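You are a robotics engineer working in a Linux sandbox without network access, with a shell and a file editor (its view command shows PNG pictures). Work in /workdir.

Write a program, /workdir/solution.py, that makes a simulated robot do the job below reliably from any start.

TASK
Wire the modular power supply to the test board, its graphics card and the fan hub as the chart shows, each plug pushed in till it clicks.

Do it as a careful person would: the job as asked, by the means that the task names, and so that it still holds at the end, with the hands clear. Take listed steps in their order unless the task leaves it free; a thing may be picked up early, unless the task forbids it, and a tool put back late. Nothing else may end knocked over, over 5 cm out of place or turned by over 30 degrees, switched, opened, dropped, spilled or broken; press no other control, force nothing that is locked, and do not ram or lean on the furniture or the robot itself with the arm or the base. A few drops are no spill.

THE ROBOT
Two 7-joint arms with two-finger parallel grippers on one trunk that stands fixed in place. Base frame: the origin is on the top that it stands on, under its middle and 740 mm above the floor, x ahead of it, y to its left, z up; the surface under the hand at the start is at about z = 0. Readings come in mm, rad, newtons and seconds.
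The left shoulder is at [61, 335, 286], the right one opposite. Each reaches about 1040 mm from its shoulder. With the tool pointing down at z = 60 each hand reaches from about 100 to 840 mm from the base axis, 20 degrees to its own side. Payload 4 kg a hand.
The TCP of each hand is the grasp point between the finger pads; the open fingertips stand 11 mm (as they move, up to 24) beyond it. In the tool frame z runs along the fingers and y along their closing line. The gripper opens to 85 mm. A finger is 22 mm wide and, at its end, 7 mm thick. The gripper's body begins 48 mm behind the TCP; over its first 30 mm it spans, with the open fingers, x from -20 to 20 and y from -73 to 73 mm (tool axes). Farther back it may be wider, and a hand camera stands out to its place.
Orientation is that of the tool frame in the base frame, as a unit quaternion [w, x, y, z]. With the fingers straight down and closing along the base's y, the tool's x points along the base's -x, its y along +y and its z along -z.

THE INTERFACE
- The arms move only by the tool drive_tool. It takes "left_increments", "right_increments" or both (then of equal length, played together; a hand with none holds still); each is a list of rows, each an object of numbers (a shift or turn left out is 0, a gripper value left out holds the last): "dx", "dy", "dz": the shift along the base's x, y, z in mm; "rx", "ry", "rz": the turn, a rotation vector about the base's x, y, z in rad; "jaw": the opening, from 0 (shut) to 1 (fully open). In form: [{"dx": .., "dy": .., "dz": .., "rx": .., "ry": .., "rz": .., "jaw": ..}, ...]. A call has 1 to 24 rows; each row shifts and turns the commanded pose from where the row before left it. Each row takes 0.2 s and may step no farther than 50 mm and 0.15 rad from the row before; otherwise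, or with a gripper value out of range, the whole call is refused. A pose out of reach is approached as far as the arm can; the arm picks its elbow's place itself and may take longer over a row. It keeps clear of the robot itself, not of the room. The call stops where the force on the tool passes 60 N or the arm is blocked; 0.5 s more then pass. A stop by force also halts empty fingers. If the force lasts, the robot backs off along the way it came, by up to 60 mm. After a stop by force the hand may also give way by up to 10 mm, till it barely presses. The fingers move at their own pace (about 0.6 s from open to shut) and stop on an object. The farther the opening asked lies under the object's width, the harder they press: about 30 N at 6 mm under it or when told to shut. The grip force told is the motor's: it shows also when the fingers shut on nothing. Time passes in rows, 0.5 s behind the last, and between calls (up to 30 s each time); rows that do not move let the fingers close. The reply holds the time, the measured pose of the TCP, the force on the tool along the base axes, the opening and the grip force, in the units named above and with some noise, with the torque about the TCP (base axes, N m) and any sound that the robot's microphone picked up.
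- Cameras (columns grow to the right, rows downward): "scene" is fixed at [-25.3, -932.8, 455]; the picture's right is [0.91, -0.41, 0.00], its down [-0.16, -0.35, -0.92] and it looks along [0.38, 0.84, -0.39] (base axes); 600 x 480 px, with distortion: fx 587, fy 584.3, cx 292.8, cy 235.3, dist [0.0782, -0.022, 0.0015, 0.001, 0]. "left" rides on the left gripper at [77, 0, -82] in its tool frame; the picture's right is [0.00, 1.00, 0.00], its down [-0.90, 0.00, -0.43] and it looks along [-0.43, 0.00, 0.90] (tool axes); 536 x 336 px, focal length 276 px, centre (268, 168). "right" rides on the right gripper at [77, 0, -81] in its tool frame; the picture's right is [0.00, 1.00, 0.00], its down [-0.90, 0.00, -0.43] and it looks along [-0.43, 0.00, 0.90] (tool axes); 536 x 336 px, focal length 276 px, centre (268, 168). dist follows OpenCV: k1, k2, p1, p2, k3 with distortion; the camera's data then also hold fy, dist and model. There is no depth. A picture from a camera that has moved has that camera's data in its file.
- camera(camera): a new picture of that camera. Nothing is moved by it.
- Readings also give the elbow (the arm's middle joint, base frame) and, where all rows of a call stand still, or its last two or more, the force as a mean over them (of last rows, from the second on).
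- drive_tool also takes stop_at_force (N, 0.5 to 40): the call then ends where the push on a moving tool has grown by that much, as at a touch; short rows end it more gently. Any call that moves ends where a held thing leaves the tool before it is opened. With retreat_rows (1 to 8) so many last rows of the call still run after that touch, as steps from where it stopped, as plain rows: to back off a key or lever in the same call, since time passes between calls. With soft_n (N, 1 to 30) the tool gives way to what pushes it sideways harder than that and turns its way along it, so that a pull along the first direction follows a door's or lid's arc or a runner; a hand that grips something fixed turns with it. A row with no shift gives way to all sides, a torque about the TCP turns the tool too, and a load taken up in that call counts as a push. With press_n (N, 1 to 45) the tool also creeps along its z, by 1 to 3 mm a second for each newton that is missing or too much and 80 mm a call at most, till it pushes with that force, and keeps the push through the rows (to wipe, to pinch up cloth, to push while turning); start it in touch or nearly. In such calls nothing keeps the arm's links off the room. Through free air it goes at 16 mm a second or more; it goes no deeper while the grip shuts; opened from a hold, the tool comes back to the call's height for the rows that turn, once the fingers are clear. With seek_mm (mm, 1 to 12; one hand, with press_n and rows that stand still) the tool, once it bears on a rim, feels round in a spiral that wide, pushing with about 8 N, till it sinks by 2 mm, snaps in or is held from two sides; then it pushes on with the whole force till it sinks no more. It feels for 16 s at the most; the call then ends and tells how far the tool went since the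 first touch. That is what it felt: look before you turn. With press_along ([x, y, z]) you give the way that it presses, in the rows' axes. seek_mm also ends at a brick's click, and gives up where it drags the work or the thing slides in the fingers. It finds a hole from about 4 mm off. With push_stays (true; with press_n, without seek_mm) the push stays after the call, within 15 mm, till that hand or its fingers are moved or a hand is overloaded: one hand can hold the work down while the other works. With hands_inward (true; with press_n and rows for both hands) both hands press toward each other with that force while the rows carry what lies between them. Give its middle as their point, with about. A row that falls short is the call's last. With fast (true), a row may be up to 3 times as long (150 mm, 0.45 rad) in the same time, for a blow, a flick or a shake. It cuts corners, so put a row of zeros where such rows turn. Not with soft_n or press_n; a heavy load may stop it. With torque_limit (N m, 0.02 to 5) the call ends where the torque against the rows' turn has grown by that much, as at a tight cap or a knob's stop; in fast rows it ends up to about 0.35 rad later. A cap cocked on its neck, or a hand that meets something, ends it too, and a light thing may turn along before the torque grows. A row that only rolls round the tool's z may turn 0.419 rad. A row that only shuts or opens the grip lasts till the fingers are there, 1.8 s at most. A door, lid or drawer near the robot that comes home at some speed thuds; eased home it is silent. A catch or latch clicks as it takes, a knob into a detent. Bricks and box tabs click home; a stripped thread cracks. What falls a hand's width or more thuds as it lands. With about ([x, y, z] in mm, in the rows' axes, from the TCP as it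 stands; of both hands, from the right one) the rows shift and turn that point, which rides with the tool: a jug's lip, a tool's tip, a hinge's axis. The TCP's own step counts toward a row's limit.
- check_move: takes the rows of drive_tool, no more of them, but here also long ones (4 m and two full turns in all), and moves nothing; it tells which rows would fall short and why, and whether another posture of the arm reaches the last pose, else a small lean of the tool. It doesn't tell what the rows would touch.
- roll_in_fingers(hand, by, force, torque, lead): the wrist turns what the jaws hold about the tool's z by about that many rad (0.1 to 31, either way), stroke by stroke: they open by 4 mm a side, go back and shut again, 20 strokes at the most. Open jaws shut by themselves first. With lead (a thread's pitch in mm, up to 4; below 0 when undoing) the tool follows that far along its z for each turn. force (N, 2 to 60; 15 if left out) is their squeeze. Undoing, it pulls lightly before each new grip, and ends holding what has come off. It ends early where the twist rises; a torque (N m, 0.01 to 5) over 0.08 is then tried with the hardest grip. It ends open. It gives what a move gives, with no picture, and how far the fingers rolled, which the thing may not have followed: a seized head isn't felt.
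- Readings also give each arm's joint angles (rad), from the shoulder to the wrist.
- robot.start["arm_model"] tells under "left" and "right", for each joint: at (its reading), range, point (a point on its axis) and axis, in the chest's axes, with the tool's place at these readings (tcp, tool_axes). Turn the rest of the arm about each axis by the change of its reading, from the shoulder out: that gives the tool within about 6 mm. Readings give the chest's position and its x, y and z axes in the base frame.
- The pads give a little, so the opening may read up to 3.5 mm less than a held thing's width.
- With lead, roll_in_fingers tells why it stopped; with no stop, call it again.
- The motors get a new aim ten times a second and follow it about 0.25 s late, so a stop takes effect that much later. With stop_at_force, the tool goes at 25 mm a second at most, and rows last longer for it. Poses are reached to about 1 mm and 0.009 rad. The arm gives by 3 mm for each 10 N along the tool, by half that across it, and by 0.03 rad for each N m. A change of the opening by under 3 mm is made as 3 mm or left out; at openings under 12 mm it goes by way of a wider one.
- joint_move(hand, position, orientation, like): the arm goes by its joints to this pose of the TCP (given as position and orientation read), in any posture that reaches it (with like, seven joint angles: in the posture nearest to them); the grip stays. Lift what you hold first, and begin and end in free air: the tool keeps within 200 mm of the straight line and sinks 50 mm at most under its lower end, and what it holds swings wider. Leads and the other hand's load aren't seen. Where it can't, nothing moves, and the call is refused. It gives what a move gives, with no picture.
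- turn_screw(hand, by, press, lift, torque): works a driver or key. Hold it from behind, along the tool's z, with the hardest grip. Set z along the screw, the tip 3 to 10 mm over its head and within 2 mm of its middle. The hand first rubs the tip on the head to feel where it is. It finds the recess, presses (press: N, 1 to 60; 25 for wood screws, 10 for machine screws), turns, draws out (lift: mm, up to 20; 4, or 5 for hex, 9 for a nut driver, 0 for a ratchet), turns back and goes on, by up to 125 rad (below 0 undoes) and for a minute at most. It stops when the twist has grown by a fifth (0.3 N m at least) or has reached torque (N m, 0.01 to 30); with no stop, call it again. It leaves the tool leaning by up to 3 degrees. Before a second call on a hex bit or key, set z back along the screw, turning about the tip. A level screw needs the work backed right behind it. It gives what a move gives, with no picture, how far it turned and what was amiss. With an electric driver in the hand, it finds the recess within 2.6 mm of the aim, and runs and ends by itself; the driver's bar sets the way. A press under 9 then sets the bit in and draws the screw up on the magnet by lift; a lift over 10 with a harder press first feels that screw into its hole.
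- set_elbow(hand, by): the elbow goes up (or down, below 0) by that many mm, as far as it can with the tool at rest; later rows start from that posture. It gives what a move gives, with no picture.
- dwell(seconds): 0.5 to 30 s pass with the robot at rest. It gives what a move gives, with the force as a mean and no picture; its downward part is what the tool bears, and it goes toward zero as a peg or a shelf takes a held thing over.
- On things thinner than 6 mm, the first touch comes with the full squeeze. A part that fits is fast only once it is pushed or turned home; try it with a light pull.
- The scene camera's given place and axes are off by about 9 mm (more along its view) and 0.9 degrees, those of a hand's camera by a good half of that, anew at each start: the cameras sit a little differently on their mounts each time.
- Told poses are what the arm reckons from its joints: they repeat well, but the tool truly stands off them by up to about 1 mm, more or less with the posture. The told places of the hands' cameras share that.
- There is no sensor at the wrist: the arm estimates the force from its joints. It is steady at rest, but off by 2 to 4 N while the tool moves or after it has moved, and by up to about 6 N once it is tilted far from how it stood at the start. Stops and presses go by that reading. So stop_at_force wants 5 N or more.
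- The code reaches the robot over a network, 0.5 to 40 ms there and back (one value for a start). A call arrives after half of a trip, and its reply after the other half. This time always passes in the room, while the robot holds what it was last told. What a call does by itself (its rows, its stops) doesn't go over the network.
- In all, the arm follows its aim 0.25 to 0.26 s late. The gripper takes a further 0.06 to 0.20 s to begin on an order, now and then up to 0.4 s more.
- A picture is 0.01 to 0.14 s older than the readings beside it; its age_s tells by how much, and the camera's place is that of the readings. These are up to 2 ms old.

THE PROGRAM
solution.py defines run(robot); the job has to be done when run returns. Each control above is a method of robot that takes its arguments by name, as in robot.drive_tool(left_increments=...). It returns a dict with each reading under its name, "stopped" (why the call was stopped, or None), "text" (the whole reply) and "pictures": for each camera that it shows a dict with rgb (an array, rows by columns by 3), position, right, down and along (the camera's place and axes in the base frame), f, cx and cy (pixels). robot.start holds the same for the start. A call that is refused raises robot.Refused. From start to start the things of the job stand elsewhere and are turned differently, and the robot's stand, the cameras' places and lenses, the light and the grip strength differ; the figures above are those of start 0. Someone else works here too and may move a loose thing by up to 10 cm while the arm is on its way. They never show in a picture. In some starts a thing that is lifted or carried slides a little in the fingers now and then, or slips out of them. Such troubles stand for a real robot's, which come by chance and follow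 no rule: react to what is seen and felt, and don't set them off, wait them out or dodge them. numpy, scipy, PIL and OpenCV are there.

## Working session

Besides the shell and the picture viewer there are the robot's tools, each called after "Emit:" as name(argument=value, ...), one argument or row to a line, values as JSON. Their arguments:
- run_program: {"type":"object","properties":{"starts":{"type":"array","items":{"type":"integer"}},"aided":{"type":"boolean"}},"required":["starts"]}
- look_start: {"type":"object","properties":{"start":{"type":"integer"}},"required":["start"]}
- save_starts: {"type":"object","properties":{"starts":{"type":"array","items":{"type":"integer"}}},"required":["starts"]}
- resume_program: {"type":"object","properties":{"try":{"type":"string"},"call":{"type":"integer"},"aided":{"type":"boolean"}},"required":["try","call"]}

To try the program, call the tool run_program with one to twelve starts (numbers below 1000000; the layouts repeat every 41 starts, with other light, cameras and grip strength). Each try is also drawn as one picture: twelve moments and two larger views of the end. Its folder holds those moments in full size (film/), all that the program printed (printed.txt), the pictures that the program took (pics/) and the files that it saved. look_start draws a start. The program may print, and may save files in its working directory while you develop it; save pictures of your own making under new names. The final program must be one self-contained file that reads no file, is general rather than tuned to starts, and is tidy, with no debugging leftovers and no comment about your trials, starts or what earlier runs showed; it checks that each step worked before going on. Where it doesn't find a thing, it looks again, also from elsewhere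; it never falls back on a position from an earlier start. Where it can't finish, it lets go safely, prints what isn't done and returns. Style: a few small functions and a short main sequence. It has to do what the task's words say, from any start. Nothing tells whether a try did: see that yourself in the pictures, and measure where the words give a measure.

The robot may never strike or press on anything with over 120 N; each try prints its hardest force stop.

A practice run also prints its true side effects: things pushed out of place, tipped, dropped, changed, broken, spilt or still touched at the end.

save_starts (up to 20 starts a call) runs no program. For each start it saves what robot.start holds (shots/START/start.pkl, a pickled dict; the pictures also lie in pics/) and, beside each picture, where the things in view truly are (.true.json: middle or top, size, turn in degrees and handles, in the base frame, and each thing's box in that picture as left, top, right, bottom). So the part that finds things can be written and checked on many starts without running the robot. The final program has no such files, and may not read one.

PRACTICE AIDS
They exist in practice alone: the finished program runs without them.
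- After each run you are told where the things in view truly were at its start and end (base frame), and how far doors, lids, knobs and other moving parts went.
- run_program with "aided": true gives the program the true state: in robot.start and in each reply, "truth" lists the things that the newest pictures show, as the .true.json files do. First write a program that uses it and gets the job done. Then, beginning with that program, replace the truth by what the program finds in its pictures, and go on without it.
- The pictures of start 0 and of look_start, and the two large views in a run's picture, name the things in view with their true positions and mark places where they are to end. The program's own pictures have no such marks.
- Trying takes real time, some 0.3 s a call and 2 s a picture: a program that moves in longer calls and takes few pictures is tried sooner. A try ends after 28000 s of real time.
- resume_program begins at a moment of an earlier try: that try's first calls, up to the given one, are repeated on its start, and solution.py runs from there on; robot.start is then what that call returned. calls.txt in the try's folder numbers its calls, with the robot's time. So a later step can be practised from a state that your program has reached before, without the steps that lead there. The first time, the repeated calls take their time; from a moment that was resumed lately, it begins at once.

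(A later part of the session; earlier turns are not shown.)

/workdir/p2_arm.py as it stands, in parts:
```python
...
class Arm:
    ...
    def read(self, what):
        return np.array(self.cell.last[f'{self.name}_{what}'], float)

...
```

View /workdir/v/a.png

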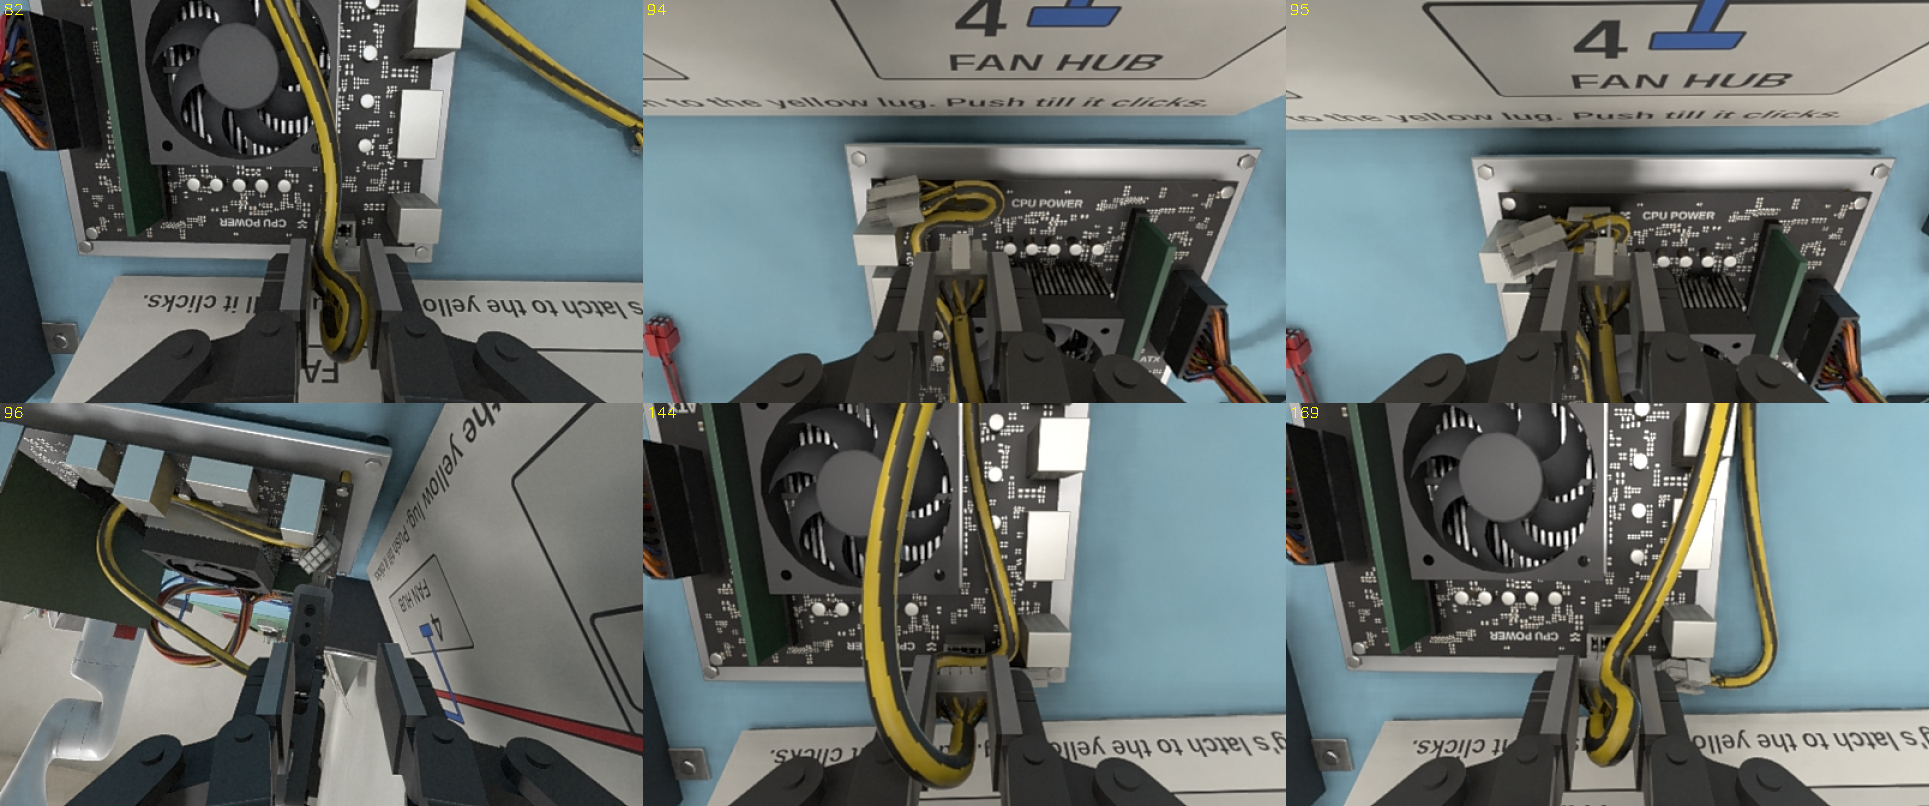

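```bash
cd /workdir && cat > t77.py <<'E'
import re,glob,numpy as np
np.set_printoptions(suppress=True,linewidth=200)
rows=[]
for f in sorted(glob.glob('runs/025_*/log.txt')+glob.glob('runs/032_*/log.txt')):
    L=open(f).read().split('\n')
    for i,l in enumerate(L):
        if l.startswith('  sockets') and L[i+1].startswith('  refit'):
            n=l.count('['); m=re.match(r'  refit (\w+) \[.*?\] \[(.*?)\] \[(.*?)\] (-?\d+) (-?\d+) \[(.*?)\] \| truth-est \[(.*?)\] yaw (\S+) tilt (\d+)',L[i+1])
            v=lambda s: np.array(s.split(),float)
            ypr=v(m[2]); ch=v(m[3]); q=v(m[6]); e=v(m[7]); tilt=int(m[9])
            rest=[]
            for x in L[i+2:]:
                if x.startswith(('  sockets',' JOB')): break
                rest.append(x)
            res='T' if any(x.startswith(' depth') and 'True' in x for x in rest) else 'W' if any(x.startswith('ok') for x in rest) else 'F' if any(x.startswith(' depth') for x in rest) else 'miss'
            hops=sum(x.startswith(' hop') for x in rest)
            rows.append((q[0],q[1],f[5:17],m[1],n,int(m[4]),int(m[5]),ch[4],e,abs(90-abs(ypr[1])-tilt) if tilt<80 else abs(abs(ypr[1])-abs(90-tilt)),res,hops,l[9:]))
rows=[r for r in rows if r[4]==1]
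print(len(rows))
for r in sorted(rows,key=lambda r:r[0]+0.3*r[1]):
    if r[0]+.3*r[1]<0.16 or r[10]!='T' or r[11]>3: print(round(r[0]+.3*r[1],2),*r)
s=np.array([r[0]+.3*r[1] for r in rows]); ok=np.array([r[10]=='T' for r in rows])
for a,b in ((-1,.1),(.1,.15),(.15,.2),(.2,.25),(.25,.3),(.3,.4),(.4,1)): m=(s>a)&(s<=b); print(a,b,m.sum(),ok[m].mean().round(2))
E
python3 t77.py | cut -c1-150
```

```text
205
-0.11 0.03 -0.48 032_start87/ white 1 -100 -65 -13.8 [ 1.1 -1.3  3.6] 9.0 F 1  [-0.9  0.5  1.8]
-0.08 0.08 -0.53 032_start87/ white 1 -80 -79 1.1 [ 4.1 -0.6  2.3] 13.0 F 2  [-0.   0.7 -0.1]
0.1 0.18 -0.27 025_start44/ red 1 -35 -22 -1.0 [ 4.9  0.  -1.8] 38.0 F 2  [ 0.2 -0.5  0. ]
0.13 0.25 -0.41 032_start100 white 1 -47 -47 -1.0 [ 0.7 -1.   0.1] 1.0 T 1  [-0.4  0.9 -0.5]
0.15 0.24 -0.29 025_start53/ white 1 -29 -28 -0.2 [ 0.3  0.9 -0. ] 2.0 T 1  [-0.1 -0.1 -0.3]
0.16 0.23 -0.25 032_start93/ white 1 -30 -38 1.6 [-0.3  0.8  0.3] 2.0 T 1  [-0.5  0.6 -1.1]
0.16 0.25 -0.31 032_start87/ white 1 -54 -16 -13.3 [ 0.4 -0.7  5.8] 11.0 F 1  [ 0.9  1.7 -2.4]
0.16 0.27 -0.37 025_start79/ blue 1 -35 -33 -0.6 [ 0.8 -0.4 -0.1] 1.0 T 1  [0.2 0.9 0.2]
0.16 0.21 -0.15 025_start44/ white 1 -16 -13 -1.1 [ 0.1  0.5 -0.1] 1.0 W 1  [-0.   0.3 -0.1]
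0.19 0.26 -0.24 032_start84/ white 1 -17 -6 -1.8 [-0.5  0.7  0.1] 1.0 W 1  [ 1.4 -1.7  1.4]
0.19 0.2 -0.03 025_start78/ black 1 -13 -5 0.8 [-0.5 -6.8 -0.9] 1.0 miss 13  [ 0.2  0.5 -0.9]
0.2 0.23 -0.1 025_start58/ white 1 -4 0 -2.7 [ 0.1 -0.5  1.4] 1.0 W 1  [ 1.   0.8 -0.2]
0.21 0.27 -0.21 032_start87/ white 1 -7 -6 -1.3 [-0.9 -0.5 -1.2] 0.0 miss 13  [ 2.7 -5.1  5. ]
0.22 0.22 -0.01 025_start61/ black 1 5 9 -1.2 [-1.1 -0.7  0.2] 1.0 T 7  [1.  0.4 0.4]
0.22 0.22 -0.01 032_start84/ white 1 3 6 -2.3 [-0.1  0.2  0.4] 1.0 F 1  [ 0.3 -0.2  0.1]
0.22 0.23 -0.04 032_start100 black 1 -2 7 0.7 [0.5 0.4 0.1] 0.0 miss 13  [-0.7 -0.1 -0.8]
0.22 0.29 -0.23 032_start100 blue 1 -5 -4 0.2 [-0.4  0.6 -0.7] 3.0 T 4  [-3.  -0.4 -3.3]
0.23 0.23 -0.01 025_start61/ red 1 9 10 -0.1 [-0.2 -0.6 -0. ] 1.0 F 2  [ 0.3 -0.7  0.4]
0.23 0.24 -0.03 032_start100 black 1 3 18 -3.2 [0.6 0.1 1.6] 1.0 T 11  [-0.5  0.2 -0.4]
0.23 0.24 -0.02 025_start66/ black 1 12 15 -1.8 [-0.6  0.1  0.8] 0.0 T 7  [ 0.4  0.7 -0.2]
0.25 0.25 0.01 032_start98/ black 1 28 30 -2.1 [ 1.8 -0.   2.5] 0.0 F 3  [-1.6 -0.3 -0.5]
0.26 0.26 -0.01 025_start58/ blue 1 20 21 -0.4 [-0.6 -0.3 -0.7] 1.0 T 4  [-3.2 -0.8 -3.4]
0.27 0.29 -0.07 032_start98/ black 1 -21 15 -4.0 [-2.3  0.7 -3.7] 2.0 T 12  [-1.8  0.5 -3.4]
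0.28 0.29 -0.04 025_start41/ blue 1 21 23 -0.6 [-0.8  0.4 -0.4] 0.0 F 2  [-0.1 -0.1  0.6]
0.28 0.32 -0.14 025_start53/ red 1 -34 2 -19.9 [ 0.5  0.3 -1.4] 25.0 F 2  [ 0.5 -1.3  0.4]
0.29 0.27 0.08 025_start58/ blue 1 33 34 0.6 [-1.5  0.5  0.5] 2.0 F 2  [0.1 0.2 0.3]
0.3 0.22 0.26 032_start95/ red 1 39 41 0.6 [-1.1 -0.2  0.9] 7.0 T 6  [ 1.3 -0.2  1.2]
0.3 0.28 0.08 032_start95/ white 1 27 36 -3.1 [ 1.  -0.8 -0.3] 1.0 W 1  [ 0.1 -0.2 -0. ]
0.31 0.25 0.21 025_start78/ black 1 72 102 -6.5 [ 0.3 -0.3 -0.4] 5.0 F 1  [-0.2  0.2 -0.7]
0.32 0.36 -0.14 025_start44/ blue 1 25 28 0.7 [-0.4 -0.2 -0. ] 1.0 W 1  [0.1 0.4 0.1]
0.32 0.33 -0.02 025_start53/ blue 1 39 41 0.1 [-0.4 -0.5 -0.5] 2.0 T 4  [-3.2  0.5 -2.9]
0.33 0.3 0.11 025_start66/ red 1 0 42 -2.7 [ 0.3  1.1 -1.7] 3.0 miss 13  [-0.6  0.4 -0.3]
0.34 0.22 0.39 032_start98/ red 1 49 52 1.7 [-6.1  0.1  4.2] 8.0 W 3  [ 2.  -1.8  2.8]
0.34 0.26 0.27 025_start61/ black 1 129 139 -2.5 [ 0.5  0.2 -0.6] 1.0 T 4  [-4.8  1.5 -5.7]
0.39 0.29 0.33 032_start89/ blue 1 82 87 -1.7 [-1.3  0.7 -0.5] 0.0 T 4  [-2.6  1.7 -3. ]
0.41 0.27 0.48 032_start98/ blue 1 97 114 -3.0 [1.7 0.  3. ] 1.0 F 6  [-2.  -1.5 -1. ]
0.5 0.37 0.42 032_start83/ blue 1 112 116 0.2 [-0.2 -0.3 -0.4] 1.0 miss 13  [-0.6  0.5  0.3]
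0.65 0.45 0.66 025_start50/ black 1 1 57 12.1 [ 6.1 -2.4 -6. ] 12.0 W 1  [-0. -0.  0.]
-1 0.1 3 0.0
0.1 0.15 1 1.0
0.15 0.2 14 0.64
0.2 0.25 53 0.92
0.25 0.3 62 0.94
0.3 0.4 60 0.92
0.4 1 12 0.75
```

```bash
cd /workdir && wc -l p*.py dbg.py && cat p1_head.py p2_arm.py
```

```text
   82 p1_head.py
  263 p2_arm.py
  190 p3_vision.py
   75 p4_things.py
  118 p5_cell.py
  118 p6_plugs.py
  279 p7_plan.py
  356 p8_act.py
   76 dbg.py
 1557 total
"""Wires the modular power supply to the test board, its graphics card and the fan hub.

Lengths are in mm. A plug's frame has x along its nose, z towards its latch and its origin on the front of its body.
A socket's frame is that of the plug seated in it.
"""
import itertools
from contextlib import suppress
from types import SimpleNamespace as Record

import cv2
import numpy as np
from numpy.linalg import inv, norm
from scipy.optimize import least_squares
from scipy.spatial.transform import Rotation as Rot

random = np.random.default_rng(0)


class Trouble(Exception):
    """A step did not work out."""


# ---------------------------------------------------------------- geometry

def turn(axes, *degrees):
    angles = np.stack(np.broadcast_arrays(*degrees), -1)
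    return Rot.from_euler(axes, angles.reshape(-1, len(axes)), degrees=True).as_matrix().reshape(*angles.shape[:-1], 3, 3)


def pose(place=(0, 0, 0), axes=np.eye(3)):
    place, axes = np.asarray(place, float), np.asarray(axes)
    T = np.zeros(np.broadcast_shapes(place.shape[:-1], axes.shape[:-2]) + (4, 4))
    T[..., :3, :3], T[..., :3, 3], T[..., 3, 3] = axes, place, 1
    return T


def apply(T, points):
    """Points (n, 3) carried by one pose or by a stack of poses."""
    points = np.asarray(points, float)
    return points @ np.swapaxes(T[..., :3, :3], -1, -2) + (T[..., :3, 3] if points.ndim == 1 else T[..., None, :3, 3])


def unit(v):
    return v / (norm(v, axis=-1, keepdims=True) + 1e-9)


def raised(T, by):
    return pose([0, 0, by]) @ T


def change(A, B):
    """Shift and rotation vector from pose A to pose B."""
    return B[:3, 3] - A[:3, 3], Rot.from_matrix(B[:3, :3] @ A[:3, :3].T).as_rotvec()


def between(*poses):
    """Poses in short steps from the first pose (left out) through the others."""
    path = []
    for A, B in zip(poses, poses[1:]):
        move, spin = change(A, B)
        n = int(max(1, np.ceil(norm(move) / 130), np.ceil(norm(spin) / 0.6)))
        path += [pose(A[:3, 3] + move * k / n, Rot.from_rotvec(spin * k / n).as_matrix() @ A[:3, :3]) for k in range(1, n + 1)]
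    return path


def box_gap(points, low, high):
    """Signed distance from points to a box."""
    out = np.maximum(low - points, points - high)
    return norm(np.maximum(out, 0), axis=-1) + np.minimum(out.max(-1), 0)


def angle(A, B):
    """The angles between the axes of poses, in rad."""
    return np.arccos(np.clip(((A[..., :3, :3] * B[..., :3, :3]).sum((-1, -2)) - 1) / 2, -1, 1))


def ahead(by):
    return pose([by, 0, 0])


def back(by):
    return pose([0, 0, -by])


# ---------------------------------------------------------------- arms

LIMITS = np.array([[-3.05, 3.05], [-2.19, 2.19], [-3.05, 3.05], [0.04, 2.53], [-3.05, 3.05], [-2.04, 2.04], [-3.05, 3.05]])
UPPER, FORE, HAND = 421.0, 314.5, 309.5
HAND_BALLS = np.array([[0, 0, -70, 25], [0, 48, -66, 20], [0, -48, -66, 20], [0, 32, -34, 17], [0, -32, -34, 17], [0, 0, -110, 40],
                       [0, 0, -160, 46], [0, 0, -230, 46], [0, 0, -310, 55], [83, 0, -94, 20], [55, 25, -160, 22], [55, -25, -160, 22]], float)
RADII = np.r_[55, 55, 60, 70, 50, 45, HAND_BALLS[:, 3]]
BLOCKED = 100
OVER_LEADS = 190


def tip(width):
    """How far the fingertips stand beyond the TCP at an opening."""
    return 11.1 + 0.93 * (np.sqrt(57.15 ** 2 - (width / 2 - 4.8) ** 2) - 43)


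def crowding(gaps, wanted):
    """A cost for gaps that are smaller than wanted, and a far higher one for overlaps."""
    return 6 * np.clip(1 - gaps / wanted, 0, 1) ** 2 + BLOCKED * (gaps < 0) * (1 - gaps / 20)


def behind(wrists):
    return np.maximum(60 - wrists[..., 0], 0) / 8


class Arm:
    def __init__(self, cell, name):
        self.cell, self.name = cell, name
        self.side = 1 if name == 'left' else -1
        self.shoulder = np.array([60., 330 * self.side, 286])
        self.signs = np.array([-self.side, 1, self.side, 1, self.side, 1, self.side])
        self.lens, self.tint, self.rest = inv(self.tool) @ told(cell.last['pictures'][name]), np.zeros(2), self.joints
        self.grip = None

    def read(self, what):
        return np.array(self.cell.last[f'{self.name}_{what}'], float)

    @property
    def tool(self):
        return pose(self.read('position'), Rot.from_quat(np.roll(self.read('orientation'), -1)).as_matrix())

    @property
    def joints(self):
        return self.read('joint angles')

    @property
    def width(self):
        return float(self.read('width'))

    @property
    def fingers(self):
        return [(0, side * (self.width / 2 + 4), tip(self.width) - z) for side in (-1, 1) for z in (8, 30)]

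    @property
    def force(self):
        return self.read('contact_force')

    @property
    def plug(self):
        return self.tool @ inv(self.grip.pose)

    @property
    def other(self):
        return self.cell.right if self.side > 0 else self.cell.left

    def forward(self, q):
        """Tool poses and the middles of the balls that stand for the arm, at joint angles (n, 7)."""
        q = np.atleast_2d(q) * self.signs
        upper = Rot.from_euler('ZYZ', q[:, :3]).as_matrix()
        fore = upper @ Rot.from_euler('Y', q[:, 3:4]).as_matrix()
        hand = fore @ Rot.from_euler('ZYZ', q[:, 4:]).as_matrix() * [-1, -1, 1]
        elbow = self.shoulder + UPPER * upper[:, :, 2]
        T = pose(elbow + FORE * fore[:, :, 2] + HAND * hand[:, :, 2], hand)
        links = [self.shoulder + k * UPPER * upper[:, :, 2] for k in (0.3, 0.55, 0.8, 1)] + [elbow + k * FORE * fore[:, :, 2] for k in (0.3, 0.65)]
        return T, np.concatenate([np.stack(links, 1), apply(T, HAND_BALLS[:, :3])], 1)

    def postures(self, T):
        """Joint angles that put the tool at T, for many places of the elbow; stretched out where T is too far."""
        wrist = apply(T, [0, 0, -HAND])
        way, reach = unit(wrist - self.shoulder), np.clip(norm(wrist - self.shoulder), 150, UPPER + FORE - 0.01)
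        near = (UPPER ** 2 - FORE ** 2 + reach ** 2) / (2 * reach)
        up, swing = unit([0, 0, 1.] - way * way[2]), np.radians(np.arange(-80, 81, 8))[:, None]
        elbow = near * way + np.sqrt(max(UPPER ** 2 - near ** 2, 1)) * (np.cos(swing) * up + np.sin(swing) * np.cross(way, up))
        upper, fore = unit(elbow), unit(reach * way - elbow)
        hinge = unit(np.cross(upper, fore))
        first = Rot.from_matrix(np.stack([np.cross(hinge, upper), hinge, upper], -1)).as_euler('ZYZ')
        last = Rot.from_matrix(np.stack([np.cross(hinge, fore), hinge, fore], 1) @ T[:3, :3] * [-1, -1, 1]).as_euler('ZYZ')
        bend = np.arccos(np.clip((upper * fore).sum(1), -1, 1))
        both = lambda angles: (angles, angles * [1, -1, 1] + [np.pi, 0, np.pi])
        q = np.vstack([np.c_[a, bend, b] for a in both(first) for b in both(last)]) * self.signs
        return (q + np.pi) % (2 * np.pi) - np.pi

    def from_pedestal(self, points):
        return box_gap(points, self.shoulder - [20, 20, 286], self.shoulder + 20) - 45

    def room(self, points, others=None):
        """The distance from points to the things around and to the other arm (at joint angles `others`)."""
        (tool,), (balls,) = self.other.forward(self.other.joints if others is None else others)
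        gaps = norm(points[..., None, :] - np.r_[balls, apply(tool, self.other.fingers)], axis=-1) - np.r_[RADII, [12] * 4]
        return np.min([self.cell.clearance(points), gaps.min(-1), self.other.from_pedestal(points)], 0)

    def cost(self, q, others=None):
        """How badly postures near the joints' limits and whatever the arm could touch."""
        balls = self.forward(q)[1]
        room = np.minimum(q - LIMITS[:, 0], LIMITS[:, 1] - q)
        cost = crowding(room - 0.06, 0.25).sum(1) + BLOCKED * (q[:, 3] < 0.3) + (707 - balls[:, 3, 2]) / 400 + behind(balls[:, 14])
        gaps = self.room(balls, others)
        gaps[:, 5:] = np.minimum(gaps[:, 5:], self.from_pedestal(balls[:, 5:]) - 20)
        return cost + crowding(gaps - RADII, np.where(RADII > 44, 60, 20)).sum(1)

    def stretch(self, wrists):
        """A cost for places of the wrist that are too near the shoulder, too far from it or behind it."""
        return crowding(230 - np.abs(norm(wrists - self.shoulder, axis=-1) - 490), 60) + behind(wrists)

    def roughly(self, poses):
        """A quick stand-in for the cost of many tool poses that leaves the arm's postures out."""
        balls = apply(poses, HAND_BALLS[:, :3])
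        way = balls[:, 8] - self.shoulder
        gaps = np.min([self.cell.clearance(balls), self.from_pedestal(balls) - 20, self.other.from_pedestal(balls)], 0)
        return (self.stretch(balls[:, 8]) + crowding(gaps - HAND_BALLS[:, 3], 20).sum(1)
                + 4 * np.clip(-(unit(unit(way) - [0, 0, 1.5]) * poses[:, :3, 2]).sum(1), 0, 1))

    def plan(self, path, start=None, others=(None,)):
        """The cheapest chain of postures along tool poses, running on from the joint angles `start` if given.

        `others` tells where the other arm stands at each pose; its last entry holds for the remaining ones."""
        last, total, trail = (self.joints if start is None else start)[None], np.zeros(1), []
        for k, T in enumerate(path):
            q = self.postures(T)
            jump = np.abs(q[:, None] - last[None])
            swerve = jump[..., 1] * np.maximum(jump[..., 0], jump[..., 2]) + jump[..., 4] * jump[..., 5]
            rough = 20 * swerve ** 2 + BLOCKED * ((jump.max(2) > 1.3) | (swerve > 0.45))
            through = total + 0.3 * (jump ** 2).sum(2) + rough * (start is not None or k > 0)
            trail.append((q, through.argmin(1)))
            cost = self.cost(q, others[min(k, len(others) - 1)])
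            total, last = through.min(1) + np.where(cost < BLOCKED, cost / np.sqrt(len(path)), cost), q
        k, chain = total.argmin(), []
        for q, back in reversed(trail):
            chain.insert(0, q[k])
            k = back[k]
        return total.min(), chain

    def move_joints(self, T, q):
        """Goes to a pose and posture close by, or else straight towards the pose. Tells whether the tool got there."""
        try:
            reply = self.cell.call('joint_move', hand=self.name, position=T[:3, 3].tolist(), like=q.tolist(),
                                   orientation=np.roll(Rot.from_matrix(T[:3, :3]).as_quat(), 1).tolist())
        except Trouble:
            reply = self.shift(between(self.tool, T)[0], force=18)
        if reply['stopped']:
            raise Trouble(f'the {self.name} arm was stopped: {reply["stopped"]}')
        return norm(change(self.tool, T)[0]) < 20

    def follow(self, *goals, then=()):
        """Moves the tool along straight lines through the goals, in postures from which the poses `then` can follow."""
        path = between(self.tool, *goals)
        for k, T in enumerate(path):
            cost, chain = self.plan(path[k:] + list(then), self.joints)
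            if cost >= BLOCKED or not self.move_joints(T, chain[0]):
                raise Trouble(f'no free way for the {self.name} arm')

    def above(self, q):
        """A posture near q with the hand drawn back and its fingers lifted over the leads."""
        (T,), _ = self.forward(q)
        lift = OVER_LEADS - apply(T, [0, 0, 24.])[2]
        T = raised(T @ back(lift / 3), 0.75 * lift)
        wrist = apply(T, [0, 0, -HAND]) - self.shoulder
        near = self.postures(pose(unit(wrist) * min(0, 700 - norm(wrist))) @ T)
        return q if lift < 30 else near[np.argmin(norm(near - q, axis=1) + self.cost(near) / 20)]

    def way_to(self, q, detour):
        """Postures in short steps along a free way for the empty hand to the posture q. The search begins with a random detour of that size."""
        def costs(postures):
            tools = self.forward(postures)[0]
            tips, astray = self.room(apply(tools, self.fingers)).min(1), np.maximum(tools[:, 2, 3] - 600, 0) + np.maximum(50 - tools[:, 0, 3], 0)
            return self.cost(postures) + 20 * np.clip(1 - tips / 110, 0, 2) ** 2 + BLOCKED * (tips < 16) + astray / 25
        way = np.array([self.joints, *np.linspace(self.above(self.joints), self.above(q), 3) + detour * random.normal(size=(3, 7)), q])
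        ends, share = costs(way[[0, -1]]).max(), np.linspace(0, 1, 12)[1:, None, None]
        for tries, doubt in enumerate((0, 0.2, 0.4, 0.3, 0.15, 0.8, 0.5, 0.3, 0.2, 1.2, 0.8, 0.5, 0.3, 0.2, 0.1)):
            n = 50 if doubt else 1
            ways = way + random.normal(size=(n, 5, 7)) * np.linspace(0, doubt, n)[:, None, None] * [[0], [0.6], [1], [0.6], [0]]
            legs = np.diff(ways, axis=1)
            along = costs((ways[:, None, :-1] + legs[:, None] * share).reshape(-1, 7)).reshape(n, -1)
            best = np.argmin(along.mean(1) + along.max(1) / 4 + 2 * norm(legs, axis=2).sum(1))
            way = ways[best]
            if along[best].max() < ends + 3 + 3 * tries:
                return [step for a, b in itertools.pairwise(way) for step in np.linspace(a, b, int(np.abs(b - a).max() / 0.8) + 2)[1:]]
        raise Trouble(f'no free way for the {self.name} arm')

    def reach(self, goal, q):
        """Brings the empty hand to a goal and posture. Where the arm does not go as planned, the way is planned anew."""
        for detour in (0, 0, 0.15, 0.3, 0.45):
            for step in self.way_to(q, detour):
                if min(np.abs(step - end).max() for end in (self.joints, q)) > 0.12:
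                    if not self.move_joints(self.forward(step)[0][0], step) or np.abs(step - self.joints).max() > 0.45:
                        break
            else:
                if self.move_joints(goal, q):
                    return
        raise Trouble(f'the {self.name} arm did not get there')

    def withdraw(self):
        """Draws the open hand back and up from among the leads, giving way to any that catches on it."""
        self.shift(self.tool @ back(60), force=12)
        for _ in range(6):
            lift = OVER_LEADS - apply(self.tool, [0, 0, 24.])[2]
            if lift < 30 or not self.shift(raised(self.tool @ back(lift / 3), 0.75 * lift), force=12)['stopped']:
                break
            self.shift(pose(30 * unit(self.force * [1, 1, 0.3] + random.normal(size=3))) @ self.tool, force=12)

    def retire(self):
        if np.abs(self.joints - self.rest).max() > 0.25:
            self.reach(self.forward(self.rest)[0][0], self.rest)

    def drive(self, rows, **options):
        return self.cell.call('drive_tool', **{self.name + '_increments': rows}, **options)

    def jog(self, move, n, **options):
        self.drive([dict(zip(('dx', 'dy', 'dz'), (move / n).tolist()))] * n, **options)

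    def shift(self, goal, step=25., force=20):
        """A short straight move that ends early if it meets that force."""
        move, spin = change(self.tool, goal)
        n = int(np.clip(np.ceil(max(norm(move) / step, norm(spin) / 0.1)), 1, 24))
        return self.drive([dict(zip(('dx', 'dy', 'dz', 'rx', 'ry', 'rz'), (np.r_[move, spin] / n).tolist()))] * n, stop_at_force=force)

    def ease(self, goal):
        """Moves gently to a goal close by. Tells whether the tool got there."""
        for force in (8, 14):
            if not self.shift(goal, 3, force)['stopped']:
                break
        return norm(change(self.tool, goal)[0]) < 3

    def jaws(self, width):
        self.drive([{'jaw': float(np.clip(width / 85, 0, 1))}])
        return self.width

    def see(self):
        picture = self.cell.robot.camera(camera=self.name)['pictures'][self.name]
        return View(picture, self.tool @ self.lens, self.tint, self.cell.known())

    def look(self, points, distance, way, unlike=()):
        """Takes a picture of one or more points from about that distance and direction, and from elsewhere than the views `unlike`."""
        n, way, points = 1500, unit(np.array(way, float)), np.atleast_2d(points)
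        target = points.mean(0)
        ways = unit(way + random.normal(size=(n, 3)) * np.linspace(0, 0.7, n)[:, None])
        eyes = target + ways * distance * random.uniform(1, 1.4, (n, 1))
        right = unit(np.cross(random.normal(size=(n, 3)), ways))
        poses = pose(eyes, np.stack([right, np.cross(right, ways), -ways], -1) @ turn('x', -6)) @ inv(self.lens)
        costs = 10 * norm(ways - way, axis=1) + 10 * norm(eyes - target, axis=1) / distance + norm(poses - self.tool, axis=1)[:, :2].sum(1)
        costs += BLOCKED * (self.room(apply(poses, self.fingers)).min(1) < 45)
        costs += 30 * np.mean([self.cell.hidden(point, eyes, self.other) for point in points], 0)
        for view in unlike:
            costs += 20 * np.clip(1 - norm(ways - unit(view.camera[:3, 3] - target), axis=1) / 0.7, 0, 1)
        options = [(costs[k], poses[k], *self.plan([poses[k]])) for k in np.argsort(costs + self.roughly(poses))[:50]]
        for cost, T, effort, (q,) in sorted(options, key=lambda option: option[0] + option[2])[:4]:
            if cost + effort < BLOCKED:
                with suppress(Trouble):
                    self.reach(T, q)
                    return self.see()
        raise Trouble(f'the {self.name} hand cannot look there')
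```

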